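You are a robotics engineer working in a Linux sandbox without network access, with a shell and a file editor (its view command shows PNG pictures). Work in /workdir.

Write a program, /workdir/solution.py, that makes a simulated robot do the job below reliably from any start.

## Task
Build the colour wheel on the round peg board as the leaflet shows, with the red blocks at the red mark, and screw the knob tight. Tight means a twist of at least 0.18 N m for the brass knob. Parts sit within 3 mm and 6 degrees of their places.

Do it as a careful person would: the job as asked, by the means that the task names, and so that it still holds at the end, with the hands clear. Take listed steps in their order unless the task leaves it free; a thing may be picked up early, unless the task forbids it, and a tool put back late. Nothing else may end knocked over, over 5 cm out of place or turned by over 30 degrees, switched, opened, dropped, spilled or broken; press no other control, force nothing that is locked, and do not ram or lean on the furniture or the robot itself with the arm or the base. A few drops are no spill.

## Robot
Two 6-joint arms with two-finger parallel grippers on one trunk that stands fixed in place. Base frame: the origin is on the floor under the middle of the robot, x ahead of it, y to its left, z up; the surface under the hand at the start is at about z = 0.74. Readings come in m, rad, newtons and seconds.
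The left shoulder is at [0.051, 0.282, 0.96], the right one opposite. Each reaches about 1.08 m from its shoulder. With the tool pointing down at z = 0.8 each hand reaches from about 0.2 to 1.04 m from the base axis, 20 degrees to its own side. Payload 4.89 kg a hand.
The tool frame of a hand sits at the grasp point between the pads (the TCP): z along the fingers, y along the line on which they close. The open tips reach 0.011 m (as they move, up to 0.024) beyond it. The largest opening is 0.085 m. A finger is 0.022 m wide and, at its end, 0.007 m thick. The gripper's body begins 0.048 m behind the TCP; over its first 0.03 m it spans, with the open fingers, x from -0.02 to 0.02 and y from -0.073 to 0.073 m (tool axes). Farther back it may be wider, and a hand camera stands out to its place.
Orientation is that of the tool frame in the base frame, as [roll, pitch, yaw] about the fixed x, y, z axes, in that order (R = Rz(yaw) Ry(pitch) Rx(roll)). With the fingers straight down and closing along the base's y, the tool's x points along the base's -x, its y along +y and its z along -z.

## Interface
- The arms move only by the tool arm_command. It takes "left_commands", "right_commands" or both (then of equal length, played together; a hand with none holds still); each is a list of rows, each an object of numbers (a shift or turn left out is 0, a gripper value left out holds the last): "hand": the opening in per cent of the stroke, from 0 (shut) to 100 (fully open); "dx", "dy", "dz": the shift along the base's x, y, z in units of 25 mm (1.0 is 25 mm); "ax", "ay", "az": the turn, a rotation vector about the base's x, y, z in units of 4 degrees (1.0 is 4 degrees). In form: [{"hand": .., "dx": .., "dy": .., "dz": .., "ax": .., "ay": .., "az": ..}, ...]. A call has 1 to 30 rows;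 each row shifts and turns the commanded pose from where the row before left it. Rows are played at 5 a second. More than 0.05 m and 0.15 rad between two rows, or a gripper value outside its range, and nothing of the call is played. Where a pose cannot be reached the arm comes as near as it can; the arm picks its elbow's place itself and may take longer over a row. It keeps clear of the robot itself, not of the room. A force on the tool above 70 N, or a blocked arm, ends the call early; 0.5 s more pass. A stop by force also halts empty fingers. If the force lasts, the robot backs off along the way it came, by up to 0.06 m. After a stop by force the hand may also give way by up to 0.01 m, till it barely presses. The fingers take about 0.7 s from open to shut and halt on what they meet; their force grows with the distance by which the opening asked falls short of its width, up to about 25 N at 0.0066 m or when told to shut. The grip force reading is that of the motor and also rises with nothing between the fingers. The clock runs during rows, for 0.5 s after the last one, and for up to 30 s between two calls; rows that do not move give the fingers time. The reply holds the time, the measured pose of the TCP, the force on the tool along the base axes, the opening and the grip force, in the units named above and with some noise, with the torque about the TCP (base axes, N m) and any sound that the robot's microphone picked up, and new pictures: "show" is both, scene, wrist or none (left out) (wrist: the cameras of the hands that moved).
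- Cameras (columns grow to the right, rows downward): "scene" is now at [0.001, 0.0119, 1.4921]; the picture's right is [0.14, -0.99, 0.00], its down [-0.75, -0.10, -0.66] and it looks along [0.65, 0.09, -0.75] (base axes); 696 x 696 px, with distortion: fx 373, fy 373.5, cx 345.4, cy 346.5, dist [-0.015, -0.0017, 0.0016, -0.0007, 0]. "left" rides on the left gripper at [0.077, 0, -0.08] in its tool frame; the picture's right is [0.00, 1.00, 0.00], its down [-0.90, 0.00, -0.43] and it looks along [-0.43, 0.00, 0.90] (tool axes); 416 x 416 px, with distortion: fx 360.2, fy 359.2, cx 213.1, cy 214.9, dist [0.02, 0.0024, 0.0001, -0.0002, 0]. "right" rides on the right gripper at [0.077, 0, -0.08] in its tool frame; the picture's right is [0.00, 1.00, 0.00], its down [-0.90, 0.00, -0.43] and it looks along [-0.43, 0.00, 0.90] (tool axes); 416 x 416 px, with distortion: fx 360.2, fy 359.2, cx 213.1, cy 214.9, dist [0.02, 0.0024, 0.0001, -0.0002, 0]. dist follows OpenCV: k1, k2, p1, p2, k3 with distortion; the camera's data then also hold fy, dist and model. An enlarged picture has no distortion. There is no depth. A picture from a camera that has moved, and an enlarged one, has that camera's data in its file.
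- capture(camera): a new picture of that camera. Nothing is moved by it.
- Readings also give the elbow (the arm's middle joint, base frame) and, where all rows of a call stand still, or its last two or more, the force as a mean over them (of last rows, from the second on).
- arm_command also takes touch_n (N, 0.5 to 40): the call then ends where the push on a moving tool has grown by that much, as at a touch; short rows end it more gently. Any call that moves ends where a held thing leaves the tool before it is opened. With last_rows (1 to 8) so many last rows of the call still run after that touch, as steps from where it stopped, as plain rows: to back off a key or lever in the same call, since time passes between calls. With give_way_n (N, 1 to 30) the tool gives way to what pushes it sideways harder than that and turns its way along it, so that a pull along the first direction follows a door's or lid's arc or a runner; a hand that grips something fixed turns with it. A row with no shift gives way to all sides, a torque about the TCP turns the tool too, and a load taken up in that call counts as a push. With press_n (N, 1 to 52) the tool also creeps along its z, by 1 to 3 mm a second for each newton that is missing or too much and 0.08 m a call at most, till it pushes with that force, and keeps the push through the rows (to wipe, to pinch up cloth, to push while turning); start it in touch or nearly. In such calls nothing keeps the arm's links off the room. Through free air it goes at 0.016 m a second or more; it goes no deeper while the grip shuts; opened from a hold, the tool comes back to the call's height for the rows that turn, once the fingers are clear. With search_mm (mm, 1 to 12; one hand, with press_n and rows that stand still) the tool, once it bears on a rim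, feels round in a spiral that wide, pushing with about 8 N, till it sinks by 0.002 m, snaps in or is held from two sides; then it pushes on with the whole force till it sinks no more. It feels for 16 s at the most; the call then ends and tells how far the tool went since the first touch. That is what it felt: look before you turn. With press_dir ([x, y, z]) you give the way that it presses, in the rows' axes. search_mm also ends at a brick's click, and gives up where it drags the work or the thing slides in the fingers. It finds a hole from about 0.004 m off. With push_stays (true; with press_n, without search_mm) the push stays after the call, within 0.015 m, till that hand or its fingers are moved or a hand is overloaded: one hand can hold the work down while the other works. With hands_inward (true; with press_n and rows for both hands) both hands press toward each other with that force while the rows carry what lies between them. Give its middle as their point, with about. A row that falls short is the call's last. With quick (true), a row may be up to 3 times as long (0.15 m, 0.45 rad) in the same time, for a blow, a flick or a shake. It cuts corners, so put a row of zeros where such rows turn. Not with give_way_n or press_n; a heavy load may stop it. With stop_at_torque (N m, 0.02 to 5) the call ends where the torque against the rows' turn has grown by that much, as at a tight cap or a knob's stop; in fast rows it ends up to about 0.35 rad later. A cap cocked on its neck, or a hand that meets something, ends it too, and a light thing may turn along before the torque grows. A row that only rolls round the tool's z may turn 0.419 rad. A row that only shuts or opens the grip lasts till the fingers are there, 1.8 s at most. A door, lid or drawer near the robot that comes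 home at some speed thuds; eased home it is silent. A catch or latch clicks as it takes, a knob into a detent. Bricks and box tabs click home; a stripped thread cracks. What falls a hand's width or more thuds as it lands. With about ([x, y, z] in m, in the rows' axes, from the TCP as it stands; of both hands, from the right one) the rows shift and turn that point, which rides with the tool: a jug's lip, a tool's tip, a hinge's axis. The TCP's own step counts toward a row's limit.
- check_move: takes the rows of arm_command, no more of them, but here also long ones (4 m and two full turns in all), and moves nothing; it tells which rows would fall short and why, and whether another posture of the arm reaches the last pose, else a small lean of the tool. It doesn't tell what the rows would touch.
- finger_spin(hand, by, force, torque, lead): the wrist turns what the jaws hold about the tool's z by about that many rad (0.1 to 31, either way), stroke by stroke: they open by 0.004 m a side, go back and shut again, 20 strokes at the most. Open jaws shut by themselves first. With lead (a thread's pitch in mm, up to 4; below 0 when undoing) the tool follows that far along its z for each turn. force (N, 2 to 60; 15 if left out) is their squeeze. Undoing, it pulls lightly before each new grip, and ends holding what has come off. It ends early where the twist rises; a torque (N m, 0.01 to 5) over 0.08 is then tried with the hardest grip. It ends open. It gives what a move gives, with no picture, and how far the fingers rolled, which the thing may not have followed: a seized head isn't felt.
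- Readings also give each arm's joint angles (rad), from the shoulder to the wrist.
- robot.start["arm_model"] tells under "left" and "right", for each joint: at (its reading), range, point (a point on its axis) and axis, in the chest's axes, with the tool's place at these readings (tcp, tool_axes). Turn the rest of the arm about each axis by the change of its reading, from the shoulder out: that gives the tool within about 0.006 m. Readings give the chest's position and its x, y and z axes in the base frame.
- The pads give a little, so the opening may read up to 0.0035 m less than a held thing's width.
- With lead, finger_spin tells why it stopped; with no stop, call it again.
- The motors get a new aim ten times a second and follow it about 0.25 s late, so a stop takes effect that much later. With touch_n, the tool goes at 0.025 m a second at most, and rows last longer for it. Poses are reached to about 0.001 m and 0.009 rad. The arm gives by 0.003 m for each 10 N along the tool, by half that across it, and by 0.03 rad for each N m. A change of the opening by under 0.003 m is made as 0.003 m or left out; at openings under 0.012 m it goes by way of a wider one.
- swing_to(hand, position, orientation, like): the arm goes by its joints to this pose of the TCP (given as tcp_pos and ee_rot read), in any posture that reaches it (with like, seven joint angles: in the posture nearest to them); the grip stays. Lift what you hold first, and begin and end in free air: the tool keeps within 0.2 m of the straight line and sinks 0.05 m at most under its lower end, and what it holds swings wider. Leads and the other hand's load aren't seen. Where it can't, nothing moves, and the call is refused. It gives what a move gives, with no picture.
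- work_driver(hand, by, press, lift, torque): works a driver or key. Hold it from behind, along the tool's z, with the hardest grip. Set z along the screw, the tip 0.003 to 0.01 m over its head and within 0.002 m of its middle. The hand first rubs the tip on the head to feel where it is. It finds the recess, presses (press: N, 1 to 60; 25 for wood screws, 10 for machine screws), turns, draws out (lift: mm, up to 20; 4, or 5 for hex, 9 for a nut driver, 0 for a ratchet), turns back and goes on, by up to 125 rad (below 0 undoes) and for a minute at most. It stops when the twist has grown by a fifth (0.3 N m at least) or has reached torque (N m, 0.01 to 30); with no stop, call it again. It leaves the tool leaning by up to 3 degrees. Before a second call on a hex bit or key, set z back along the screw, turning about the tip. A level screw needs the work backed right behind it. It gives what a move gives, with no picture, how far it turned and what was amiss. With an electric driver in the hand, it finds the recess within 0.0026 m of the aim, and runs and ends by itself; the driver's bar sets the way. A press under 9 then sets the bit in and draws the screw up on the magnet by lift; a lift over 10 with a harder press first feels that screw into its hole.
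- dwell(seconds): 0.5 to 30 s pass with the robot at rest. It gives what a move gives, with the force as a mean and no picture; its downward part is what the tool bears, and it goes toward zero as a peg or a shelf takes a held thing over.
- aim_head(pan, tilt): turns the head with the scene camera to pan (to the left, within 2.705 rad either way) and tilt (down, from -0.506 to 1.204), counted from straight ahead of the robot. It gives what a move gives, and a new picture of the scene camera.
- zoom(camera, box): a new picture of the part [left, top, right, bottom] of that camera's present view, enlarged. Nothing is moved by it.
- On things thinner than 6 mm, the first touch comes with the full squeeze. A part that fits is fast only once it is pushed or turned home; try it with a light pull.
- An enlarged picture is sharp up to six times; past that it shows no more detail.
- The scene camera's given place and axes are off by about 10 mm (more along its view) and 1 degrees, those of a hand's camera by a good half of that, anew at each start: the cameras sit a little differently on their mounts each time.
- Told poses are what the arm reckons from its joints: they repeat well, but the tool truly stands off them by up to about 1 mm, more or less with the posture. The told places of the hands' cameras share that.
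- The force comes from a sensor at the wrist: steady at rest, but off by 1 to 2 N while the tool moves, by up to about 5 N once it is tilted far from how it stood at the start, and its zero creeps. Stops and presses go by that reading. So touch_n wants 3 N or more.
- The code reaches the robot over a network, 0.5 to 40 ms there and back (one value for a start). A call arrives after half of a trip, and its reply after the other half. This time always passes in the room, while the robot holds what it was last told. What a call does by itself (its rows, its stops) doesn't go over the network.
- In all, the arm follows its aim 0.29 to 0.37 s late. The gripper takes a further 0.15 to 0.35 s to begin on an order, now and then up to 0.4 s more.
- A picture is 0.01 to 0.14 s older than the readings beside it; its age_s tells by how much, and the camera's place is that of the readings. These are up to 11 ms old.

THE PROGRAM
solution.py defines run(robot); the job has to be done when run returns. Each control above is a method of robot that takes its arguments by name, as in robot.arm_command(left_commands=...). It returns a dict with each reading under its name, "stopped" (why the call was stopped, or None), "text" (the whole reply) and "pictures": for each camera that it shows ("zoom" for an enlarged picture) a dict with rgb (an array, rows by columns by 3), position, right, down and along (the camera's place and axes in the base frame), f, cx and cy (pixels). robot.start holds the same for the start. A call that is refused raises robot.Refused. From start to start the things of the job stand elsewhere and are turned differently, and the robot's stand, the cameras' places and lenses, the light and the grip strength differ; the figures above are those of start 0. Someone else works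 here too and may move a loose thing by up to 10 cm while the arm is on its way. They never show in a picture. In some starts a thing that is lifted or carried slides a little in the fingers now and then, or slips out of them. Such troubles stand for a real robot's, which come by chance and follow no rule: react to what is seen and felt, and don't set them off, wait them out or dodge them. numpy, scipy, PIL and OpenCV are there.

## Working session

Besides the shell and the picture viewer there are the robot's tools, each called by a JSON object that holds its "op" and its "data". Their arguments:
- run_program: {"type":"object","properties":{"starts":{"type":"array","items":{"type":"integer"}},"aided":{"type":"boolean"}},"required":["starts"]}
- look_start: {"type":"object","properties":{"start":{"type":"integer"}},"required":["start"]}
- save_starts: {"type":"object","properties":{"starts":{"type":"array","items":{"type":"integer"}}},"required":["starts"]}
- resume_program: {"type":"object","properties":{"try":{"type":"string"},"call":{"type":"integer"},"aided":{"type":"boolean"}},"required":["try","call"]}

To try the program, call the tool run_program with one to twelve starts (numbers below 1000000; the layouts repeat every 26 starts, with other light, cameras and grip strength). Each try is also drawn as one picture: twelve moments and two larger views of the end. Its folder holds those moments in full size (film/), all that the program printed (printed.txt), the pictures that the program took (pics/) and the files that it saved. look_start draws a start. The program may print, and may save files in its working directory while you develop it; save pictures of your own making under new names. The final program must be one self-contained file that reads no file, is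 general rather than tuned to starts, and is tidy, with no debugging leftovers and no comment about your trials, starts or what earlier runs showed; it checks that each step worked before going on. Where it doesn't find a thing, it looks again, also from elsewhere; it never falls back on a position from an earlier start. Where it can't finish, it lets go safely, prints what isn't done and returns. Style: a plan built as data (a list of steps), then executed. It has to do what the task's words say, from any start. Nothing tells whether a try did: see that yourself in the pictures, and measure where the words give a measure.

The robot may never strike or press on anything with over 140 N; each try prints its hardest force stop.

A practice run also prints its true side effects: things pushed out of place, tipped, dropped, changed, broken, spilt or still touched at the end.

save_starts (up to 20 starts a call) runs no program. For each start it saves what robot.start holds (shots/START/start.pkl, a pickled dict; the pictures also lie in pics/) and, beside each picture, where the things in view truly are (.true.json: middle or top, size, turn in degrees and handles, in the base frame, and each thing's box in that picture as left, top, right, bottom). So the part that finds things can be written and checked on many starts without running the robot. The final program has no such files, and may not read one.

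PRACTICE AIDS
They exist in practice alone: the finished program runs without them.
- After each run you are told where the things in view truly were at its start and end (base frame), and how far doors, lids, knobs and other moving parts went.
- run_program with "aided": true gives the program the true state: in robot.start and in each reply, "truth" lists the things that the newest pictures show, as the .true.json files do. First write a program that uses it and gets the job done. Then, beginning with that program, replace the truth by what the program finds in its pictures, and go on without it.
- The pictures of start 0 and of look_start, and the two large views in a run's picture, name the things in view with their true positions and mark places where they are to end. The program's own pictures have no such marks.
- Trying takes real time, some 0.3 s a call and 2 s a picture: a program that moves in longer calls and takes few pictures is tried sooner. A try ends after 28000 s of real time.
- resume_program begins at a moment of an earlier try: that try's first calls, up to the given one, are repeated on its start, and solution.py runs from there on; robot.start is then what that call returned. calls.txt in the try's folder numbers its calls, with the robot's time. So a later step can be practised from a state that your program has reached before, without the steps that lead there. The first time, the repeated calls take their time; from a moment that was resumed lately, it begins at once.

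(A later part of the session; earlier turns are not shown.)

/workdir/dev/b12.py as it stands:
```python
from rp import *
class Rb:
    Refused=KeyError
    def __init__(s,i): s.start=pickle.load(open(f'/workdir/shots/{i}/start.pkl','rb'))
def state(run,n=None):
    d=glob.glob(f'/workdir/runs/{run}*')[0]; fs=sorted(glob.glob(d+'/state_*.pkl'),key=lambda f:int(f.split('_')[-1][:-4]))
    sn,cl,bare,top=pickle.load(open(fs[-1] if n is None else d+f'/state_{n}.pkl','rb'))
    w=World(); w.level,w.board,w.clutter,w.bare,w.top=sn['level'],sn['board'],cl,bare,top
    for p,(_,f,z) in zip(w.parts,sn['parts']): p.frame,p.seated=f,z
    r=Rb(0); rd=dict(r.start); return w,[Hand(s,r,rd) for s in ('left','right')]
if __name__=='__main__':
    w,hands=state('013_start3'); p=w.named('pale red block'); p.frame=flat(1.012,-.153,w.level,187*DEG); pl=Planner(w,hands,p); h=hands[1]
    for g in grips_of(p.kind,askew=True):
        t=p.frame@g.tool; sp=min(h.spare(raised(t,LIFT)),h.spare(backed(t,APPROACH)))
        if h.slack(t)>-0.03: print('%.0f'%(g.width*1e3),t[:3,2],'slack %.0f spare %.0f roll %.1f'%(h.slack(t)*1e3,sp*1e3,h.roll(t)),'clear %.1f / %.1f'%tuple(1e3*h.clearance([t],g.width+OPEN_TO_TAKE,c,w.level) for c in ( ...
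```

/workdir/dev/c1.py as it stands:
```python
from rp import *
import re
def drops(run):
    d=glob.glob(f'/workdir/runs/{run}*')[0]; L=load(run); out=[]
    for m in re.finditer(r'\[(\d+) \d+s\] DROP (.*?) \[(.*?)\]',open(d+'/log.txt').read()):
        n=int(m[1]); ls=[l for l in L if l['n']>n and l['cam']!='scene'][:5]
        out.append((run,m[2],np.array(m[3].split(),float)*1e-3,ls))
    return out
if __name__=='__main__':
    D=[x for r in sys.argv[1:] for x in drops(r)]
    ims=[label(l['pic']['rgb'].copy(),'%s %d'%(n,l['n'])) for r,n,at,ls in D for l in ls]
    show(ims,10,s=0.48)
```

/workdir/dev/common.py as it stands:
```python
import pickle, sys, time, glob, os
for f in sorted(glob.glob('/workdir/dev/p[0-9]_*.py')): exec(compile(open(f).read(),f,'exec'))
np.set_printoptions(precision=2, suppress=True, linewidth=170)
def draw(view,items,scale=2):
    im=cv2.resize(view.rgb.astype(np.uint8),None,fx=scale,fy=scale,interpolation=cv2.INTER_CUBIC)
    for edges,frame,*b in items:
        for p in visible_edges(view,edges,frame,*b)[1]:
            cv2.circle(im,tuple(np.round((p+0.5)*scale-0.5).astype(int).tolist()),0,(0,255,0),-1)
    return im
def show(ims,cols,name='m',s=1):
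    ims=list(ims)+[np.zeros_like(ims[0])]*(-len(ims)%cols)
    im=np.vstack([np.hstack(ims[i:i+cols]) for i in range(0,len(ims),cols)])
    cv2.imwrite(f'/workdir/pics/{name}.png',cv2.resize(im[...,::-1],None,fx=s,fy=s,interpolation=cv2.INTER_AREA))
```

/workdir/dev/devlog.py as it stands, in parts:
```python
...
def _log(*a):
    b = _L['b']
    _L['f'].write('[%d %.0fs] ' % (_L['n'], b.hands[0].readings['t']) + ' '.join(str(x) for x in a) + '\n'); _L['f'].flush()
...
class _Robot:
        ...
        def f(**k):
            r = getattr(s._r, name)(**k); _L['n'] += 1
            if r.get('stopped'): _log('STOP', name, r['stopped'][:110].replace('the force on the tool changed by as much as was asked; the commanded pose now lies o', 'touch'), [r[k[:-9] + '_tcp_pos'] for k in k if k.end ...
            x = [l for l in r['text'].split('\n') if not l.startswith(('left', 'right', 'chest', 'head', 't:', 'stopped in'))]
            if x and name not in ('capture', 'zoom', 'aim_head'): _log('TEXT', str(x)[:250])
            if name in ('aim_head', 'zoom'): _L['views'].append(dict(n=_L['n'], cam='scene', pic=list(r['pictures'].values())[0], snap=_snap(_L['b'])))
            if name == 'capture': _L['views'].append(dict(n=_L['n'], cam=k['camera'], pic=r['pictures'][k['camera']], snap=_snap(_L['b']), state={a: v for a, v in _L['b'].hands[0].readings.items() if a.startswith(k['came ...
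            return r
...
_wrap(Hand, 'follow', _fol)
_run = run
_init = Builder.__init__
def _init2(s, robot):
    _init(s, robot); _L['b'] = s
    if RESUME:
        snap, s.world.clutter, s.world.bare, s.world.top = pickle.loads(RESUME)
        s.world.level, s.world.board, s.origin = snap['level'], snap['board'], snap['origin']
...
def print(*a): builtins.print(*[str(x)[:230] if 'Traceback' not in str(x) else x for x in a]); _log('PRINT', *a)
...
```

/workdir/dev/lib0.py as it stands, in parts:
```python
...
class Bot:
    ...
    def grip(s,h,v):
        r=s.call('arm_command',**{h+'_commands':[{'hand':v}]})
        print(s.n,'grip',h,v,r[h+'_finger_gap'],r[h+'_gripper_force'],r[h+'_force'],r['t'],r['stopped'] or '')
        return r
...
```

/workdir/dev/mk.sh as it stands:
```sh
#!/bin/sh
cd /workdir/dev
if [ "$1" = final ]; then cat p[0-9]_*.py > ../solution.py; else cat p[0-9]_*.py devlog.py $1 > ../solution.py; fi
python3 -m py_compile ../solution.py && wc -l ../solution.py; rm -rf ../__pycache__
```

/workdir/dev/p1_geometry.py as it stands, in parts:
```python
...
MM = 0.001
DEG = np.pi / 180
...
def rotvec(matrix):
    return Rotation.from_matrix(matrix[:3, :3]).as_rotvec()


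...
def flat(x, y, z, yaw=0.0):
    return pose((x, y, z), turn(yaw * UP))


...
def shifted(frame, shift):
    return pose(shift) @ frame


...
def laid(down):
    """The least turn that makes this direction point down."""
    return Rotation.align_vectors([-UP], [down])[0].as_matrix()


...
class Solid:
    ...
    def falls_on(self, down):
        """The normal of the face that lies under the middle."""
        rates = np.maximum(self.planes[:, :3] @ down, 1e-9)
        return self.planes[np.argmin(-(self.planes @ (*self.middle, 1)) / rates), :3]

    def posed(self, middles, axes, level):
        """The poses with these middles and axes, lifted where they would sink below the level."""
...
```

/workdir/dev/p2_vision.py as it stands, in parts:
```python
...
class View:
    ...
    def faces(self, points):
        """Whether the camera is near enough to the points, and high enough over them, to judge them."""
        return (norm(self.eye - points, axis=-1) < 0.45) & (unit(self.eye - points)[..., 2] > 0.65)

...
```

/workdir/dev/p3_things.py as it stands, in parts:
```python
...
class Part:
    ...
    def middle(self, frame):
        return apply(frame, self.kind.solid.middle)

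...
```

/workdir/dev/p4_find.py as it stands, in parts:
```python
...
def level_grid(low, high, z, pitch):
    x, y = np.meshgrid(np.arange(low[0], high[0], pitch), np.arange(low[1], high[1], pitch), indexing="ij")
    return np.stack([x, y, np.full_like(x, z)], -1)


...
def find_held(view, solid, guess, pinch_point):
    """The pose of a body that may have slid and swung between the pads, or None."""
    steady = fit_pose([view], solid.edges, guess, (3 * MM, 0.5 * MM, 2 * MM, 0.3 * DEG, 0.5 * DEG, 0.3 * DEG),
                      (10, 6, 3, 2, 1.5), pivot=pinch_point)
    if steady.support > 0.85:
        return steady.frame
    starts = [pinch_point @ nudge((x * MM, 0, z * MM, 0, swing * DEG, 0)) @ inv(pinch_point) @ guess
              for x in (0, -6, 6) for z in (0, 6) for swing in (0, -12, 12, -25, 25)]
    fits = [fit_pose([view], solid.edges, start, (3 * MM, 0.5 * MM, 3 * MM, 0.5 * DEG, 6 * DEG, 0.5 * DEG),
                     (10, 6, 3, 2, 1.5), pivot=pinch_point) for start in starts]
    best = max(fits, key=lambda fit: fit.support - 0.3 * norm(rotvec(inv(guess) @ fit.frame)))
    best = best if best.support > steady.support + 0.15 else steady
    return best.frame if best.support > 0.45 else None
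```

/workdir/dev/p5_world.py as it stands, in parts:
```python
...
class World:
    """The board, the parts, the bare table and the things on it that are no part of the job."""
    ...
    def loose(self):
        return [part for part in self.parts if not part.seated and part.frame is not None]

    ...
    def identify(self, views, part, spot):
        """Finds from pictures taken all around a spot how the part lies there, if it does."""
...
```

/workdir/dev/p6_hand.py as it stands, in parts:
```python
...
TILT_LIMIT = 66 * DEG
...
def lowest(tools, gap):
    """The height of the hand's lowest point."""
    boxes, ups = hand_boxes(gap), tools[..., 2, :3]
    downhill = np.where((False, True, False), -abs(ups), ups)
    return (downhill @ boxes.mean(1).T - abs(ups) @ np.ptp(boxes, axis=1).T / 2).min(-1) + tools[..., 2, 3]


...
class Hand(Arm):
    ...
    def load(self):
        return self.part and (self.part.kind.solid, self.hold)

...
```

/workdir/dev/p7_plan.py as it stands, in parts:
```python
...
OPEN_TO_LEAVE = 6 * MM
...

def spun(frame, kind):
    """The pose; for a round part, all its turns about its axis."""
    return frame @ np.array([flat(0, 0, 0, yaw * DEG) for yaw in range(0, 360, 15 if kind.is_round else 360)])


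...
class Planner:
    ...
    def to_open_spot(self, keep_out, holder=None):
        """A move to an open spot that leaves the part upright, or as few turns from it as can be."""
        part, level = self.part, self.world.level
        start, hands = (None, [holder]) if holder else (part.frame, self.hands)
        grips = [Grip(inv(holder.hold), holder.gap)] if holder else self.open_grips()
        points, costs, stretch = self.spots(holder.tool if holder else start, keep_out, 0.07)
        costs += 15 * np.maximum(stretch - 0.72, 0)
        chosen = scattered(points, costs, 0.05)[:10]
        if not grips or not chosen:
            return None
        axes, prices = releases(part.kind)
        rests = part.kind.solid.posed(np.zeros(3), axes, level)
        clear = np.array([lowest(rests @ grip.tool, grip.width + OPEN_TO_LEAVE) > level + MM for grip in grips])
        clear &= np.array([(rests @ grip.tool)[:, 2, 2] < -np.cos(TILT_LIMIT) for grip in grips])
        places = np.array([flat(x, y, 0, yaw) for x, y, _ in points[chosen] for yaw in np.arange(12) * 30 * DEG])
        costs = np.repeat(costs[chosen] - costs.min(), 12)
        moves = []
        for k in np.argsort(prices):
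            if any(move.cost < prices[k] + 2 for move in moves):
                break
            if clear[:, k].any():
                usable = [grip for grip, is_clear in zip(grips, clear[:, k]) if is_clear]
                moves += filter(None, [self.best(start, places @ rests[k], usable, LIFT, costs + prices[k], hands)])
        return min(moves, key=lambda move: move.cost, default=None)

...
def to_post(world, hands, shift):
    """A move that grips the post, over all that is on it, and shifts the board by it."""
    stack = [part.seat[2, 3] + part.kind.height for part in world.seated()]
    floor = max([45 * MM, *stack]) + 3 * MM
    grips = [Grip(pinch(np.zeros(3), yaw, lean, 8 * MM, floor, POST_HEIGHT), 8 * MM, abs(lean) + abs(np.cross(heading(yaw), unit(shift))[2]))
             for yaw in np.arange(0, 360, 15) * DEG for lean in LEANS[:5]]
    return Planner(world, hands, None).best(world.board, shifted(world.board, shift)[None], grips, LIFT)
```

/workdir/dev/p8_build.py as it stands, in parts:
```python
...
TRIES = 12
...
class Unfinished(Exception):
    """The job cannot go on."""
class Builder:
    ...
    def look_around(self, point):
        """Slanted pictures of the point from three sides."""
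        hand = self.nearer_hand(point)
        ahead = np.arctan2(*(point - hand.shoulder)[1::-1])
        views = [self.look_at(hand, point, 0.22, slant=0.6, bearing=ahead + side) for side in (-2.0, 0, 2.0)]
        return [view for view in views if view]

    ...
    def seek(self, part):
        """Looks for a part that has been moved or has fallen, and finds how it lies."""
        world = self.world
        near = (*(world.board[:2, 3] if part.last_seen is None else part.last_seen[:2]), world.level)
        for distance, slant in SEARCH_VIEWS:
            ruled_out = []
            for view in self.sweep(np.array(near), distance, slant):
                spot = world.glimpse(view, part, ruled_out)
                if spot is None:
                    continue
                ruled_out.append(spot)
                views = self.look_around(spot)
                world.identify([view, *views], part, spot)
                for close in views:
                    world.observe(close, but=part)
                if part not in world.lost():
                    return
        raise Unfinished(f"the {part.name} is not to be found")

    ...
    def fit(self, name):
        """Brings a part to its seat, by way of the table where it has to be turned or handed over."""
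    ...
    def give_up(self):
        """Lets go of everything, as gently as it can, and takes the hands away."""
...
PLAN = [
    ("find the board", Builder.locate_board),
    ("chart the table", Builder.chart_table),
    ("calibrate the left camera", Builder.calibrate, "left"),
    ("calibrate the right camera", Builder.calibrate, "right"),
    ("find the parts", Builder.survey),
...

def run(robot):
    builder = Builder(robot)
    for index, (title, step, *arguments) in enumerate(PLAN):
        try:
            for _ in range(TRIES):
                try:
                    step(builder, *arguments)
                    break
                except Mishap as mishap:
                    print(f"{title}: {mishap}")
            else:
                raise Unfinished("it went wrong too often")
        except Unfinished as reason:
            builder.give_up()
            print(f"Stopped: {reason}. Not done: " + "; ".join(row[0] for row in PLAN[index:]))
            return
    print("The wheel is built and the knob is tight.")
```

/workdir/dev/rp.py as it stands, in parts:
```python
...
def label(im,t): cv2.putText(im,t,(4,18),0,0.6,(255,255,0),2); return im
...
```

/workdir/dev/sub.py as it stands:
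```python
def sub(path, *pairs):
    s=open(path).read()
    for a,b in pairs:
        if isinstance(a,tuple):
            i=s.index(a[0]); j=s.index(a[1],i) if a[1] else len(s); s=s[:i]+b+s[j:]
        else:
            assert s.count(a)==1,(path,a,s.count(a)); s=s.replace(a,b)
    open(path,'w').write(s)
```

```bash
cd /workdir/dev; cat c6.py; echo ------; cat b6.py; ls ../shots
```

```text
from c1 import *
from b12 import state
D=[x for r in ('014_start5','014_start6','014_start7') for x in drops(r)]
out=pickle.load(open('/tmp/fallen.pkl','rb'))
def face(p,f):
    n=p.kind.faces[(p.kind.faces@f[2,:3]).argmin()]
    return ('up' if n[2]<-.9 else 'over' if n[2]>.9 else 'side' if p.kind.is_round else 'long' if n[0]>.9 else 'short' if n[0]<-.9 else 'end')
def desc(p,m,start):
    a,b=start@m.grip.tool,m.target@m.grip.tool; d=lambda t:'%+.0f/%+.0f'%(np.degrees(np.arcsin(t[2,0])),np.degrees(np.arcsin(t[2,1])))
    n=p.kind.solid.falls_on(-m.target[2,:3])
    return '%s w%.0f %s>%s c%.0f'%(m.hand.side[0],m.grip.width*1e3,d(a),d(b),m.cost),n
for k in [int(a) for a in sys.argv[1:]] or range(len(D)):
    r,n,at,ls=D[k]; w=rebuild(ls[0])[0]; w0,hands=state(r); w.top,w.bare,w.clutter=w0.top,w0.bare,w0.clutter
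    p=w.named(n); p.frame=out[k][1]; s='%d %s %s:'%(k,n[:11],face(p,p.frame)); t=time.time()
    for q in w.parts[:w.parts.index(p)]:
        if p.kind.is_round and q.frame is None: q.seated=True
    for it in range(5):
        pl=Planner(w,hands,p); m=pl.to_seat(p.frame)
        if m: s+=' SEAT '+desc(p,m,p.frame)[0]; break
        m=pl.to_handy_spot(NOWHERE); tag='handy'
        if not m: m=pl.to_open_spot(NOWHERE); tag='open'
        if not m: s+=' FAIL grips %d'%len(pl.open_grips()); break
        d,nn=desc(p,m,p.frame); ax=laid(m.target[:3,:3]@nn)
        p.frame=p.kind.solid.posed(p.middle(m.target)*(1,1,0),(ax@m.target[:3,:3])[None],w.level)[0]
        s+=' [%s %s tip%.0f %s]'%(tag,d,norm(rotvec(ax))/DEG,face(p,p.frame))
    print(s,'%.0fs'%(time.time()-t),flush=True)
------
from common import *
import json
class Rb:
    Refused=KeyError
    def __init__(s,i): s.start=pickle.load(open(f'/workdir/shots/{i}/start.pkl','rb'))
def world_of(i):
    th={}
    for c in ('scene','left','right'):
        for t in json.load(open(f'../shots/{i}/pics/000_{c}.true.json'))['things']: th[t['name']]=t
    w=World(); b=th['round peg board']; w.board=flat(*b['centre'][:2],.76,(b['yaw']-90)*DEG)
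    for p in w.parts:
        if p.name in th: p.frame=flat(*th[p.name]['centre'][:2],.74,(th[p.name]['yaw']+90)*DEG)
    y=b['centre'][1]; x=b['centre'][0]
    w.bare=level_grid((.585,-.5),(1.2,y+.44),.74,.015).reshape(-1,3)
    w.clutter=np.array([(x+.19+dx,y+dy,.74+z) for dx in (0,.02,.05) for dy in np.arange(-.2,.2,.015) for z in np.arange(0,.3,.015)])
    return w
for i in map(int,sys.argv[1:]):
    r=Rb(i); rd=dict(r.start); hands=[Hand(s,r,rd) for s in ('left','right')]; w=world_of(i)
    t=time.time(); sh,bl=board_shift(w,hands,w.board); print('start',i,'shift',sh*1e3,[p.name for p in bl] if sh.any() else '','%.1fs'%(time.time()-t))
    w.board=shifted(w.board,sh); out=[]
    for p in w.parts:
        if p.frame is None:
            p.seated=True; continue
        t=time.time(); pl=Planner(w,hands,p); m=pl.to_seat(p.frame); s=p.name[0]+p.name[5:8]+':'
        ln=lambda m:'%s%+.0f'%(m.hand.side[0],np.degrees(np.arctan2(m.grip.tool[2,0],-m.grip.tool[2,2])))
        if m is None:
            m=pl.to_table()
            if m is None: s+='NOHANDY'; m=pl.to_table(handy=False)
            if m is None: out.append(s+'FAIL'); p.seated=True; continue
            s+=ln(m)+('*' if m.grip.cost>=3 and m.grip.width>.04 else '')+'(%.2f,%.2f)>'%tuple(m.target[:2,3]); p.frame=m.target; m=Planner(w,hands,p).to_seat(p.frame)
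        out.append(s+(ln(m) if m else 'NONE')+(' %.1fs'%(time.time()-t) if time.time()-t>1 else '')); p.seated=True
    print('  ',' '.join(out))
0
1
10
11
2
3
4
5
6
7
8
9
```

```bash
cd /workdir/dev; python3 - <<'E'
from sub import sub
sub('p7_plan.py',
("""        clear = np.array([lowest(rests @ grip.tool, grip.width + OPEN_TO_LEAVE) > level + MM for grip in grips])
        clear &= np.array([(rests @ grip.tool)[:, 2, 2] < -np.cos(TILT_LIMIT) for grip in grips])
""","""        clear = np.array([lets_go(rests @ grip.tool, grip.width + OPEN_TO_LEAVE, level) for grip in grips])
"""),
("""def spun(frame, kind):""",'''def lets_go(tools, gap, level):
    """At which poses the hand can open over the table, with neither finger under the part."""
    steep_enough = tools[:, 2, 2] < -np.cos(TILT_LIMIT)
    return steep_enough & (abs(tools[:, 2, 1]) < 0.42) & (lowest(tools, gap) > level + MM)


def spun(frame, kind):'''))
sub('p8_build.py',
("""                views = self.look_around(spot)
                world.identify([view, *views], part, spot)
""","""                views = self.look_around(spot)
                if views:
                    world.identify([view, *views], part, spot)
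"""))
E
```

```text
(no output)
```

```bash
cd /workdir/dev; grep -n "lets_go" p7_plan.py; grep -n -A2 "views = self.look_around(spot)" p8_build.py; python3 -c "
import json; d=json.load(open('../shots/10/pics/000_scene.true.json'))
for t in d['things']: print(t['name'], t['centre'], t.get('yaw'), t.get('size'))"
```

```text
96:def lets_go(tools, gap, level):
216:        clear = np.array([lets_go(rests @ grip.tool, grip.width + OPEN_TO_LEAVE, level) for grip in grips])
162:                views = self.look_around(spot)
163-                if views:
164-                    world.identify([view, *views], part, spot)
round peg board [0.816, 0.158, 0.79] -88.0 [0.24, 0.24, 0.1]
deep red block [0.637, 0.406, 0.749] -33.0 [0.082, 0.036, 0.018]
deep orange block [0.639, 0.25, 0.749] -103.0 [0.082, 0.036, 0.018]
deep yellow block [0.985, 0.492, 0.749] 17.0 [0.082, 0.036, 0.018]
deep green block [0.853, 0.355, 0.749] 94.0 [0.082, 0.036, 0.018]
deep teal block [0.852, 0.499, 0.749] -62.0 [0.082, 0.036, 0.018]
deep blue block [0.653, 0.528, 0.749] -49.0 [0.082, 0.036, 0.018]
deep purple block [0.727, 0.392, 0.749] -95.0 [0.082, 0.036, 0.018]
deep pink block [0.935, 0.351, 0.749] -92.0 [0.082, 0.036, 0.018]
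pale red block [1.016, -0.052, 0.755] -96.0 [0.05, 0.032, 0.031]
pale orange block [0.958, -0.044, 0.755] -102.0 [0.05, 0.032, 0.031]
pale yellow block [0.668, -0.085, 0.755] 105.0 [0.05, 0.032, 0.031]
pale green block [0.728, -0.135, 0.755] -95.0 [0.05, 0.032, 0.031]
pale teal block [0.728, -0.021, 0.755] 174.0 [0.05, 0.032, 0.031]
pale blue block [0.607, 0.152, 0.755] -145.0 [0.05, 0.032, 0.031]
pale purple block [0.843, -0.028, 0.755] 167.0 [0.05, 0.032, 0.031]
```

```bash
cd /workdir/dev; cat > d1.py <<'E'
"""Offline planning over whole layouts (no vision): d1.py layouts... ; env JIT= mm of extra x shift"""
from b12 import *
import json
def world_of(i):
    th={}
    for c in ('scene','left','right'):
        for t in json.load(open(f'../shots/{i}/pics/000_{c}.true.json'))['things']: th[t['name']]=t
    w=World(); b=th['round peg board']; w.board=flat(*b['centre'][:2],.76,(b['yaw']-90)*DEG)
    for p in w.parts:
        if p.name in th: p.frame=flat(*th[p.name]['centre'][:2],.74,(th[p.name]['yaw']+90)*DEG)
    y=b['centre'][1]; x=b['centre'][0]
    w.bare=w.top=level_grid((.585,-.5),(1.2,y+.44),.74,.015).reshape(-1,3)
    w.clutter=np.array([(x+.19+dx,y+dy,.74+z) for dx in (0,.02,.05) for dy in np.arange(-.2,.2,.015) for z in np.arange(0,.3,.015)])
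    return w
def face(p,f):
    n=p.kind.faces[(p.kind.faces@f[2,:3]).argmin()]
    return ('up' if n[2]<-.9 else 'over' if n[2]>.9 else 'side' if p.kind.is_round else 'long' if n[0]>.9 else 'short' if n[0]<-.9 else 'end')
class Dry(Builder):
    def take_stock(s): pass
    def take(s,p,m):
        t=p.frame@m.grip.tool; s.out.append('%s%s:%s%+.0f%s'%(p.name[0],p.name[5:8],m.hand.side[0],np.degrees(np.arcsin(t[2,0])),'*' if m.grip.width>.04 and not p.kind.is_round else '')); s.p=p; p.frame=None
    def put_in(s,h,t): s.p.seated=True
    def set_down(s,h,t):
        p=s.p; nn=p.kind.solid.falls_on(-t[2,:3]); ax=laid(t[:3,:3]@nn)
        p.frame=p.kind.solid.posed(p.middle(t)*(1,1,0),(ax@t[:3,:3])[None],s.world.level)[0]; s.out[-1]+='>%s%.0f(%.2f,%.2f)'%(face(p,p.frame),norm(rotvec(ax))/DEG,*t[:2,3])
    def pull_post(s,sh):
        assert to_post(s.world,s.hands,sh); s.world.board=shifted(s.world.board,sh); s.out.append('PULL%s'%(sh*1e3).round())
if __name__=='__main__':
  for i in map(int,sys.argv[1:]):
    b=Dry(Rb(i)); b.world=w=world_of(i); b.origin=w.board; b.out=[]; t=time.time()
    print('start',i,'board',w.board[:2,3],'far',sorted(round(min(norm((p.frame[:3,3]-h.shoulder)[:2]) for h in b.hands),3) for p in w.loose())[-3:])
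    todo=w.loose()
    for p in w.parts:
        if p not in todo: p.seated=True; continue
        try: b.fit(p.name)
        except Unfinished as e: b.out.append('FAIL(%s)'%e); p.seated=True
    print('  ',' '.join(b.out),'%.0fs'%(time.time()-t),flush=True)
E
(python3 d1.py 0 1 2 3 4 5 > /tmp/a.txt 2>&1 & python3 d1.py 6 7 8 9 10 11 > /tmp/b.txt 2>&1; wait); cat /tmp/a.txt /tmp/b.txt
```

```text
start 0 board [0.85 0.18] far [np.float64(0.914), np.float64(0.963), np.float64(1.0)]
   dred:l+15 dora:l+15 dyel:l+15 dgre:l+15 dtea:l+15 dblu:l+15 dpur:l+15 dpin:l-15 pred:r-15*>up0(0.93,-0.12) pred:r+35 pora:r+35>up0(0.80,-0.02) pora:l+35 pyel:l-35 pgre:r+35 ptea:l+35 pblu:l+35 ppur:l-35 1s
start 1 board [0.85 0.17] far [np.float64(0.962), np.float64(0.982), np.float64(0.991)]
   dred:l+15 dora:l+15 dyel:l+25>up0(0.95,0.52) dyel:l+0 dgre:l-15 dtea:l+15 dblu:l+15 dpur:l-15 dpin:l-15 pred:r+35 pora:r+35>up0(0.86,-0.08) pora:l-35 pyel:l-35 pgre:l+35 ptea:l+0>up0(0.78,-0.06) ptea:l+35 pblu:l+35 ppur:l-35 1s
start 2 board [0.84 0.01] far [np.float64(0.904), np.float64(0.973), np.float64(0.983)]
   dred:l+15 dora:l+15 dyel:l-25 dgre:r+35 dtea:l+25 dblu:l+15 dpur:l-15 dpin:l-25*>up0(0.92,0.22) dpin:l-15 pred:r+0>up0(0.90,-0.32) pred:r+35 pora:r+15>up0(0.89,-0.29) pora:r+35 pyel:r+35 pgre:r+35 ptea:l+35 pblu:l+35 ppur:r+35 1s
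start 3 board [0.91 0.13] far [np.float64(0.942), np.float64(0.967), np.float64(0.989)]
   PULL[-28.   0.   0.] dred:l+15 dora:l-15 dyel:l+25 dgre:l+25 dtea:l+35 dblu:l-15 dpur:l-15 dpin:l-15 pred:r+25*>up0(0.93,-0.17) pred:r+35 pora:r-25*>up0(0.74,-0.14) pora:l-35 pyel:r+35 pgre:r+35 ptea:l+35 pblu:l+35 ppur:r+0>up0(0.87,-0.08) ppur:l-35 3s
start 4 board [0.88 0.06] far [np.float64(0.961), np.float64(0.975), np.float64(0.977)]
   dred:l+15 dora:l+15 dyel:l-15>up0(0.71,0.28) dyel:l+15 dgre:r+45 dtea:l+45 dblu:l+15 dpur:l-15 dpin:l-15 pred:r+35>up0(0.89,-0.29) pred:r+35 pora:r+25*>up0(0.93,-0.21) pora:r+35 pyel:r+35 pgre:r+35 ptea:r+45 pblu:l+35 ppur:r-35 1s
start 5 board [0.86 0.05] far [np.float64(0.882), np.float64(0.916), np.float64(0.952)]
   dred:l-35 dora:l+15 dyel:l-15 dgre:l+15 dtea:l+15 dblu:l+15 dpur:l+15 dpin:r-45 pred:r+25*>up0(0.81,-0.26) pred:l+35 pora:r+0>up0(0.89,-0.14) pora:l+35 pyel:r+35 pgre:r+35 ptea:r+35 pblu:l+35 ppur:l-35 1s
start 6 board [0.86 0.01] far [np.float64(0.886), np.float64(0.9), np.float64(0.912)]
   dred:l+15 dora:l+15 dyel:l-15 dgre:l+0>up0(0.77,0.19) dgre:r-15 dtea:l+0>up0(0.77,0.25) dtea:r+35 dblu:l-15 dpur:l-15 dpin:l+15 pred:r+0>up0(0.92,-0.26) pred:r+35 pora:r+35 pyel:r+35 pgre:r+35 ptea:r+35 pblu:l+35 ppur:l-35 1s
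start 7 board [0.85 0.12] far [np.float64(0.917), np.float64(0.918), np.float64(1.009)]
   dred:l-15 dora:l+15 dyel:l+35*>up0(0.98,0.49) dyel:l-15 dgre:l+15 dtea:l+15 dblu:l+25 dpur:l+25 dpin:l+15 pred:r-35 pora:r+15>up0(0.87,-0.06) pora:l+35 pyel:l+35 pgre:r+35 ptea:r-35 pblu:r+35 ppur:l+35 1s
start 8 board [0.83 0.18] far [np.float64(0.928), np.float64(1.004), np.float64(1.032)]
   dred:l+15 dora:l+15 dyel:l+0 dgre:l+15 dtea:l+15 dblu:l+15 dpur:l+15 dpin:l+15 pred:r+45*>up0(0.92,-0.14) pred:l+35 pora:l-35 pyel:l-35 pgre:r+35 ptea:l+0>up0(0.72,0.03) ptea:l+35 pblu:l+35 ppur:r-35 1s
start 9 board [0.83 0.22] far [np.float64(0.886), np.float64(0.928), np.float64(0.998)]
   dred:l+15 dora:l+15 dyel:l-15 dgre:l+15 dtea:l+15 dblu:l+15 dpur:l+15 dpin:l+15 pred:l+35 pora:r-35>up0(0.89,-0.05) pora:l+35 pyel:l-35 pgre:r+35 ptea:l+35 pblu:l+35 ppur:l-35 1s
start 10 board [0.82 0.16] far [np.float64(0.928), np.float64(0.974), np.float64(1.025)]
   dred:l+15 dora:l+15 dyel:l-15 dgre:l+15 dtea:l+15 dblu:l+15 dpur:l+15 dpin:l+15 pora:r+35>up0(0.83,-0.11) FAIL(no hand can get at the pale red block) pora:l-35 pyel:l-35 pgre:r+35 ptea:r-35 pblu:l+35 ppur:l-15>up0(0.83,-0.05) ppur:r+35 3s
start 11 board [0.85 0.15] far [np.float64(0.897), np.float64(0.897), np.float64(0.907)]
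   dred:l+15 dora:l+15 dyel:l+0 dgre:l+15 dtea:l-15 dblu:l+15 dpur:l-15 dpin:l-15 pred:r-35 pora:r+15>up0(0.78,-0.15) pora:l-35 pyel:l-35 pgre:l+35 ptea:l+0>up0(0.75,-0.06) ptea:l+35 pblu:l+35 ppur:r-35 1s
```

```bash
cd /workdir/dev; python3 - <<'E'
import cv2, numpy as np
ims=[cv2.resize(cv2.imread(f'/workdir/shots/{i}/pics/000_scene.png')[130:430,130:600],None,fx=1.7,fy=1.7,interpolation=cv2.INTER_CUBIC) for i in (10,8,3,7)]
cv2.imwrite('/workdir/pics/m.png',np.vstack([np.hstack(ims[:2]),np.hstack(ims[2:])]))
E
```

```text
(no output)
```

View /workdir/pics/m.png

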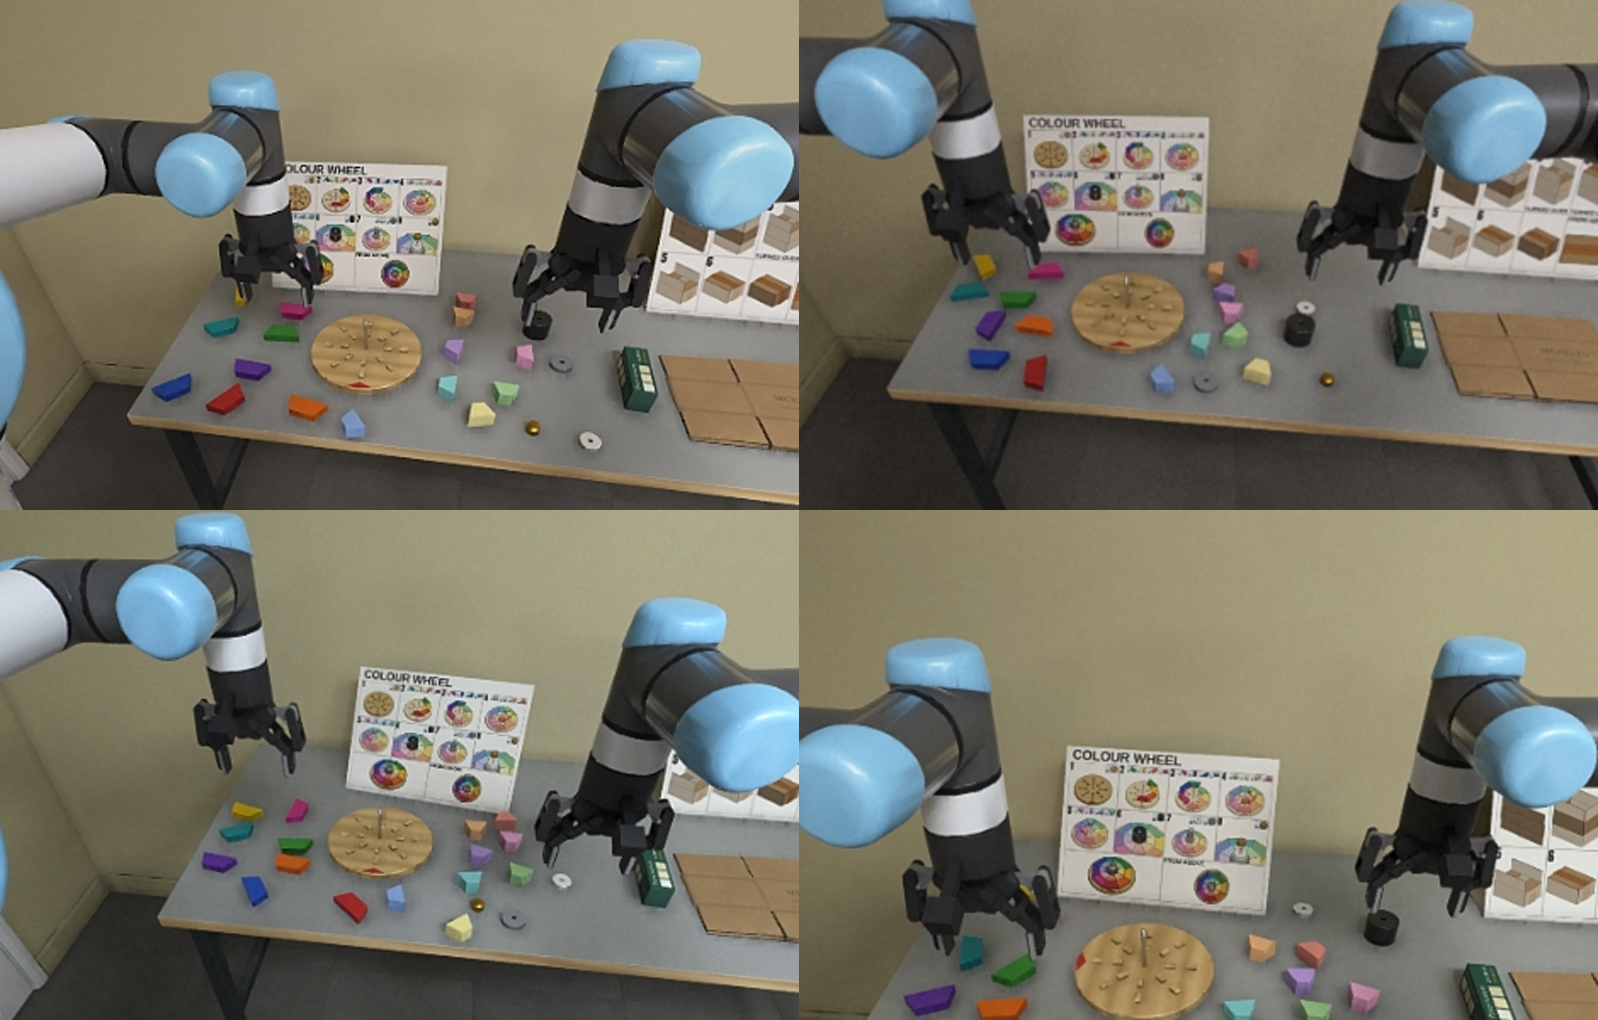

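```bash
cd /workdir/dev; python3 - <<'E'
from sub import sub
sub('p4_find.py',("(3 * MM, 0.5 * MM, 2 * MM, 0.3 * DEG","(3 * MM, 0.5 * MM, 3 * MM, 0.3 * DEG"))
sub('p8_build.py',
(("def run(robot):",None),'''def perform(builder, title, step, *arguments):
    """Does one step of the plan, and begins it again after a mishap."""
    for _ in range(TRIES):
        try:
            return step(builder, *arguments)
        except Mishap as mishap:
            print(f"{title}: {mishap}")
    raise Unfinished("it went wrong too often")


def run(robot):
    builder = Builder(robot)
    for index, row in enumerate(PLAN):
        try:
            perform(builder, *row)
        except Exception as reason:
            builder.give_up()
            print(f"Stopped: {reason}. Not done: " + "; ".join(title for title, *_ in PLAN[index:]))
            return
    print("The wheel is built and the knob is tight.")
'''))
sub('devlog.py',("_run = run\n","""_run = run
_gu = Builder.give_up
def _gu2(s):
    _log('GIVEUP', traceback.format_exc()[-1200:]); _gu(s)
Builder.give_up = _gu2
"""))
E
./mk.sh
```

```text
1900 ../solution.py
```

{"op": "run_program", "data": {"starts": [9,10]}}

```text
start 9: the program ran to its end; ended at 636 s after 411 calls; force stops 0; side effects: none; picture: runs/016_start9/film.png
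truly, at the start (base frame, m): round peg board middle [0.83, 0.22, 0.79], turned -90.0 degrees; deep red block middle [0.665, 0.299, 0.749], turned -77.0 degrees; deep orange block middle [0.746, 0.411, 0.749], turned 116.0 degrees; deep yellow block middle [0.929, 0.557, 0.749], turned -134.0 degrees; deep green block middle [0.827, 0.413, 0.749], turned -90.0 degrees; deep teal block middle [0.834, 0.536, 0.749], turned -95.0 degrees; deep blue block middle [0.674, 0.543, 0.749], turned -112.0 degrees; deep purple block middle [0.648, 0.427, 0.749], turned -107.0 degrees; deep pink block middle [0.946, 0.44, 0.749], turned 113.0 degrees; pale red block middle [0.906, 0.038, 0.755], turned -76.0 degrees; pale orange block middle [0.979, -0.031, 0.755], turned -3.0 degrees; pale yellow block middle [0.698, -0.107, 0.755], turned 58.0 degrees; pale green block middle [0.691, -0.018, 0.755], turned -34.0 degrees; pale teal block middle [0.757, -0.01, 0.755], turned -100.0 degrees; pale blue block middle [0.662, 0.104, 0.755], turned 77.0 degrees; pale purple block middle [0.84, 0.047, 0.755], turned -91.0 degrees
truly, at the end (base frame, m): round peg board middle [0.829, 0.222, 0.79], turned -90.0 degrees; deep red block middle [0.747, 0.222, 0.769], turned 90.0 degrees; deep orange block middle [0.771, 0.164, 0.769], turned 135.0 degrees; deep yellow block middle [0.828, 0.14, 0.769], turned 180.0 degrees; deep green block middle [0.886, 0.163, 0.769], turned -135.0 degrees; deep teal block middle [0.911, 0.221, 0.769], turned -90.0 degrees; deep blue block middle [0.887, 0.279, 0.769], turned -45.0 degrees; deep purple block middle [0.829, 0.304, 0.769], turned 0.0 degrees; deep pink block middle [0.771, 0.28, 0.769], turned 45.0 degrees; pale red block middle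 [0.783, 0.222, 0.775], turned 90.0 degrees; pale orange block middle [0.796, 0.189, 0.775], turned 135.0 degrees; pale yellow block middle [0.828, 0.176, 0.775], turned 180.0 degrees; pale green block middle [0.861, 0.189, 0.775], turned -135.0 degrees; pale teal block middle [0.875, 0.221, 0.775], turned -90.0 degrees; pale blue block middle [0.862, 0.254, 0.775], turned -46.0 degrees; pale purple block middle [0.829, 0.268, 0.775], turned -1.0 degrees
fit the black hub: the black hub is not in its seat
Stopped: zero-size array to reduction operation minimum which has no identity. Not done: screw the knob tight; stand clear
cpu 33 s, robot 636 s, 411 calls

start 10: the program ran to its end; ended at 243 s after 214 calls; force stops 0; side effects: none; picture: runs/016_start10/film.png
truly, at the start (base frame, m): round peg board middle [0.816, 0.158, 0.79], turned -88.0 degrees; deep red block middle [0.637, 0.406, 0.749], turned -33.0 degrees; deep orange block middle [0.639, 0.25, 0.749], turned -103.0 degrees; deep yellow block middle [0.985, 0.492, 0.749], turned 17.0 degrees; deep green block middle [0.853, 0.355, 0.749], turned 94.0 degrees; deep teal block middle [0.852, 0.499, 0.749], turned -62.0 degrees; deep blue block middle [0.653, 0.528, 0.749], turned -49.0 degrees; deep purple block middle [0.727, 0.392, 0.749], turned -95.0 degrees; deep pink block middle [0.935, 0.351, 0.749], turned -92.0 degrees; pale red block middle [1.016, -0.052, 0.755], turned -96.0 degrees; pale orange block middle [0.958, -0.044, 0.755], turned -102.0 degrees; pale yellow block middle [0.668, -0.085, 0.755], turned 105.0 degrees; pale green block middle [0.728, -0.135, 0.755], turned -95.0 degrees; pale teal block middle [0.728, -0.021, 0.755], turned 174.0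 degrees; pale blue block middle [0.607, 0.152, 0.755], turned -145.0 degrees; pale purple block middle [0.843, -0.028, 0.755], turned 167.0 degrees
truly, at the end (base frame, m): round peg board middle [0.816, 0.158, 0.79], turned -88.0 degrees; deep red block middle [0.637, 0.406, 0.749], turned -33.0 degrees; deep orange block middle [0.639, 0.25, 0.749], turned -103.0 degrees; deep yellow block middle [0.985, 0.492, 0.749], turned 17.0 degrees; deep green block middle [0.853, 0.355, 0.749], turned 94.0 degrees; deep teal block middle [0.852, 0.499, 0.749], turned -62.0 degrees; deep blue block middle [0.653, 0.528, 0.749], turned -49.0 degrees; deep purple block middle [0.727, 0.392, 0.749], turned -95.0 degrees; deep pink block middle [0.935, 0.351, 0.749], turned -92.0 degrees; pale red block middle [1.016, -0.052, 0.755], turned -96.0 degrees; pale orange block middle [0.958, -0.044, 0.755], turned -102.0 degrees; pale yellow block middle [0.668, -0.085, 0.755], turned 105.0 degrees; pale green block middle [0.728, -0.135, 0.755], turned -95.0 degrees; pale teal block middle [0.728, -0.021, 0.755], turned 174.0 degrees; pale blue block middle [0.607, 0.152, 0.755], turned -145.0 degrees; pale purple block middle [0.843, -0.028, 0.755], turned 167.0 degrees
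calibrate the left camera: the left camera does not see the board
calibrate the left camera: the left camera does not see the board
calibrate the left camera: the left camera does not see the board
calibrate the left camera: the left camera does not see the board
calibrate the left camera: the left camera does not see the board
calibrate the left camera: the left camera does not see the board
calibrate the left camera: the left camera does not see the board
calibrate the left camera: the left camera does not see the board
calibrate the left camera: the left camera does not see the board
calibrate the left camera: the left camera does not see the board
calibrate the left camera: the left camera does not see the board
calibrate the left camera: the left camera does not see the board
Stopped: it went wrong too often. Not done: calibrate the left camera; calibrate the right camera; find the parts; fit the deep red block; fit the deep orange block; fit the deep yellow block; fit the deep green block; fit the dee
cpu 11 s, robot 244 s, 214 calls
```

```bash
cd /workdir/runs; tail -75 016_start9/log.txt | cut -c1-220; head -20 016_start10/log.txt | cut -c1-200
```

```text
[291 454s]   hold True [-0.1   8.29  2.29] mm [15.96  0.02  0.07] deg gap 0.0319 sup 0.80
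[291 454s]   board True [-0.27 -0.98  0.05] mm [ 0.   0.  -0.2] deg sup 0.91 n 248
[293 459s]   insert True 0.9 mm F [-0.5, -1.3, 4.1] aim-tool [-0.57  0.42 -0.54] mm [ 0.14 -0.4   0.36] deg
[296 462s]   board True [-0.01 -0.17 -0.05] mm [0.   0.   0.23] deg sup 0.88 n 372
[296 462s]   seat pale purple block True 1 sup 0.97 n 96 [ 0.29 -0.05 -0.22 -0.37  0.21 -0.52]
[296 462s] TAKE pale pink block [ 898.75 -117.48  739.9 ] up+0 left +35/+0>+35/+0 w 32 to [0.8  0.25] cost 3 up+0
[304 476s]   hold True [0.1  0.06 0.45] mm [-0.   -0.01  0.03] deg gap 0.0319 sup 0.97
[304 476s]   board True [0.08 0.4  0.1 ] mm [ 0.    0.   -0.18] deg sup 0.95 n 290
[306 477s] STOP arm_command stopped in row 12 (left hand): the force on the tool changed by as much as was asked; the commanded pose now l [[0.7919, 0.2481, 0.813]]
[307 480s] STOP arm_command stopped in row 2 (left hand): it sank and bears again, or is held from two sides; the commanded pose is now th [[0.79, 0.2491, 0.8069]]
[307 480s] TEXT ['the left tool went since the first touch: [-0.0015, 0.0011, 0.0]']
[307 486s]   insert True 0.1 mm F [0.2, -1.0, 1.0] aim-tool [0. 0. 0.] mm [ 0. -0.  0.] deg
[310 488s]   board True [ 0.47 -0.94 -0.05] mm [ 0.   0.  -0.3] deg sup 0.85 n 419
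[310 488s]   seat pale pink block True 1 sup 0.96 n 75 [ 0.1   0.13 -0.16 -0.91  0.79  0.2 ]
[310 488s] TAKE black hub [ 973.55 -194.54  739.9 ] up+0 right +35/+0>+35/+0 w 57 to [0.83 0.22] cost 3 up+0
[312 495s]   astray right [-1.52  0.73  0.35] mm [ 0.07 -0.28  0.04] deg slack 150
[318 504s]   astray right [ 0.18 -0.75 -1.41] mm [-0.02  0.52 -0.21] deg slack 37
[319 504s]   hold True [-0.28  0.2   0.89] mm [-0. -0. -0.] deg gap 0.058 sup 1.00
[319 504s]   board True [-0.14 -0.44  0.5 ] mm [ 0.    0.   -0.05] deg sup 0.94 n 280
[321 511s]   insert True 1.1 mm F [-0.9, 0.4, 4.6] aim-tool [ 0.09  0.29 -0.72] mm [ 0.09 -0.   -0.21] deg
[324 514s]   board True [0.08 0.32 0.38] mm [0.   0.   0.04] deg sup 0.88 n 565
[324 514s]   seat black hub False 1 sup 0.81 n 78 [ 0.01  0.01  4.19 -2.61  0.88  0.06]
[331 524s]   seat black hub False 3 sup 0.73 n 256 [-0.08 -0.22 -2.35 -0.7   0.06 -0.1 ]
[331 524s]   lost black hub
[331 524s] PRINT fit the black hub: the black hub is not in its seat
[333 525s]   glimpse black hub [828.07 217.48 786.21]
[339 532s]   seat black hub False 4 sup 0.77 n 379 [-0.07  0.01 -2.21 -0.8  -0.14 -0.21]
[339 532s] FOUND black hub 4 (array([829.33, 221.75, 781.02]), 'up+1')
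[339 532s] TAKE black hub [829.19 222.03 759.02] up+1 left +15/-1>+15/+0 w 57 to [0.83 0.22] cost 1 up+0
[347 542s]   hold True [0.17 0.35 0.99] mm [-0.43 -0.17 -0.  ] deg gap 0.0577 sup 0.98
[347 542s]   board True [-0.25  0.34 -1.14] mm [0.   0.   0.08] deg sup 0.97 n 380
[349 549s]   insert True -0.8 mm F [0.6, -0.6, 2.8] aim-tool [ 0.38 -0.09 -0.24] mm [0.08 0.03 0.03] deg
[350 550s]   astray left [-0.39 -0.15  1.73] mm [0.08 0.03 0.03] deg slack 162
[352 552s]   board True [0.13 0.06 0.06] mm [ 0.    0.   -0.01] deg sup 0.95 n 539
[352 552s]   seat black hub True 1 sup 0.90 n 86 [-0.   -0.01  1.42 -0.12 -0.24 -0.06]
[352 552s] TAKE grey disc [ 619.34 -163.75  739.9 ] up+0 left +0/+0>+0/+0 w 48 to [0.83 0.22] cost 1 up+0
[360 564s]   hold True [ 0.32 -0.02  0.11] mm [-0.02  0.05  0.  ] deg gap 0.048 sup 0.79
[360 564s]   board True [-0.07 -0.1  -0.22] mm [0. 0. 0.] deg sup 0.89 n 474
[362 569s]   insert True 0.3 mm F [-0.1, -0.1, -0.2] aim-tool [-0.18  0.34 -0.49] mm [ 0.    0.06 -0.1 ] deg
[365 572s]   board True [-0.19 -0.17 -0.13] mm [0.   0.   0.04] deg sup 0.92 n 639
[365 572s]   seat grey disc True 1 sup 0.98 n 91 [-0.26  0.01 -0.79 -2.58  1.35 -0.22]
[365 572s] TAKE white disc [ 696.48 -183.39  739.9 ] up+0 left +0/+0>+0/+0 w 38 to [0.83 0.22] cost 1 up+0
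[373 584s]   hold True [ 0.6  -0.08  0.16] mm [-0.   -0.02  0.  ] deg gap 0.0375 sup 0.86
[373 584s]   board True [0.41 0.31 0.57] mm [ 0.    0.   -0.04] deg sup 0.91 n 481
[375 588s]   insert True 0.6 mm F [-0.3, 0.0, 1.0] aim-tool [-0.44  0.02 -0.  ] mm [-0.01  0.1   0.02] deg
[378 591s]   board True [-0.05 -0.22 -0.3 ] mm [0.   0.   0.03] deg sup 0.95 n 668
[378 591s]   seat white disc True 1 sup 0.98 n 96 [-0.17  0.04  0.18 -2.37  2.   -0.05]
[378 591s] TAKE brass knob [ 795.67 -219.08  739.9 ] up+0 right +0/+0>+0/+0 w 26 to [ 0.72 -0.16] cost 2 up+0
[387 604s]   hold True [-0.95 -1.    2.04] mm [-0.01  0.01  0.  ] deg gap 0.026 sup 1.00
[389 606s]   astray right [ 0.27 -0.25 -1.93] mm [0.   0.01 0.17] deg slack 218
[392 609s] TAKE brass knob [ 720.26 -164.16  739.9 ] up+0 left +0/+0>+0/+0 w 26 to [0.83 0.22] cost 0 up+0
[401 623s]   hold True [0.5  1.41 1.51] mm [ 0. -0. -0.] deg gap 0.026 sup 1.00
[401 623s]   board True [-0.24 -0.3   0.25] mm [ 0.    0.   -0.04] deg sup 0.81 n 538
[403 626s]   insert True 1.7 mm F [-1.2, 0.2, 2.7] aim-tool [ 0.07 -0.33 -1.4 ] mm [-0.    0.23 -0.03] deg
[406 628s]   board True [-0.15  0.1   0.07] mm [0.   0.   0.03] deg sup 0.87 n 680
[406 628s]   seat brass knob True 1 sup 0.97 n 62 [ 0.18 -0.09  1.76 -0.74 -0.1   0.04]
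[406 628s] GIVEUP  1692, in draw_board
    shift, in_the_way = board_shift(world, self.hands, self.origin)
                        ~~~~~~~~~~~^^^^^^^^^^^^^^^^^^^^^^^^^^^^^^^^
  File "solution.py", line 1315, in board_shift
    if spare([np.zeros(3)]) > 1.3 * SPARE:
       ~~~~~^^^^^^^^^^^^^^^
  File "solution.py", line 1313, in spare
    return np.min([np.max([hand.spare(moves @ tools) for hand in hands], axis=(0, 2)) for tools in works], axis=0)
           ~~~~~~^^^^^^^^^^^^^^^^^^^^^^^^^^^^^^^^^^^^^^^^^^^^^^^^^^^^^^^^^^^^^^^^^^^^^^^^^^^^^^^^^^^^^^^^^^^^^^^^^
    return _wrapreduction(a, np.minimum, 'min', axis, None, out,
                          keepdims=keepdims, initial=initial, where=where)
    return ufunc.reduce(obj, axis, dtype, out, **passkwargs)
           ~~~~~~~~~~~~^^^^^^^^^^^^^^^^^^^^^^^^^^^^^^^^^^^^^
ValueError: zero-size array to reduction operation minimum which has no identity

[411 636s] PRINT Stopped: zero-size array to reduction operation minimum which has no identity. Not done: screw the knob tight; stand clear
[411 636s] PRINT cpu 33 s, robot 636 s, 411 calls
[23 25s] PRINT calibrate the left camera: the left camera does not see the board
[40 45s] PRINT calibrate the left camera: the left camera does not see the board
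[57 64s] PRINT calibrate the left camera: the left camera does not see the board
[74 83s] PRINT calibrate the left camera: the left camera does not see the board
[91 102s] PRINT calibrate the left camera: the left camera does not see the board
[108 122s] PRINT calibrate the left camera: the left camera does not see the board
[125 141s] PRINT calibrate the left camera: the left camera does not see the board
[142 160s] PRINT calibrate the left camera: the left camera does not see the board
[159 180s] PRINT calibrate the left camera: the left camera does not see the board
[176 199s] PRINT calibrate the left camera: the left camera does not see the board
[193 218s] PRINT calibrate the left camera: the left camera does not see the board
[210 238s] PRINT calibrate the left camera: the left camera does not see the board
[210 238s] GIVEUP Traceback (most recent call last):
  File "solution.py", line 1801, in run
    perform(builder, *row)
    ~~~~~~~^^^^^^^^^^^^^^^
  File "solution.py", line 1794, in perform
    raise Unfinished("it went wrong too often")
<run_path>.Unfinished: it went wrong too often
```

```bash
cd /workdir/dev; python3 - <<'E'
from rp import *
L=load('016_start10'); ims=[]
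for l in L[:13]:
    im=cv2.resize(l['pic']['rgb'],(416,416)); ims.append(label(im.copy(),'%d %s'%(l['n'],l['cam']))); print(l['n'],l['cam'],None if l['snap']['board'] is None else l['snap']['board'][:3,3],l['snap']['hands'][0][1])
show(ims[:12],4,s=0.9)
E
```

```text
3 scene None 0j
4 scene None 0j
5 scene [0.8  0.13 0.76] 0j
6 scene [0.8  0.13 0.76] 0j
8 left [0.8  0.13 0.76] 0j
10 left [0.8  0.13 0.76] 0j
12 left [0.8  0.13 0.76] 0j
14 left [0.8  0.13 0.76] 0j
16 left [0.8  0.13 0.76] 0j
18 left [0.8  0.13 0.76] 0j
20 left [0.8  0.13 0.76] 0j
22 scene [0.8  0.13 0.76] (0.029845237731932324+0.0380478756246775j)
23 scene [0.8  0.13 0.76] (0.029845237731932324+0.0380478756246775j)
```

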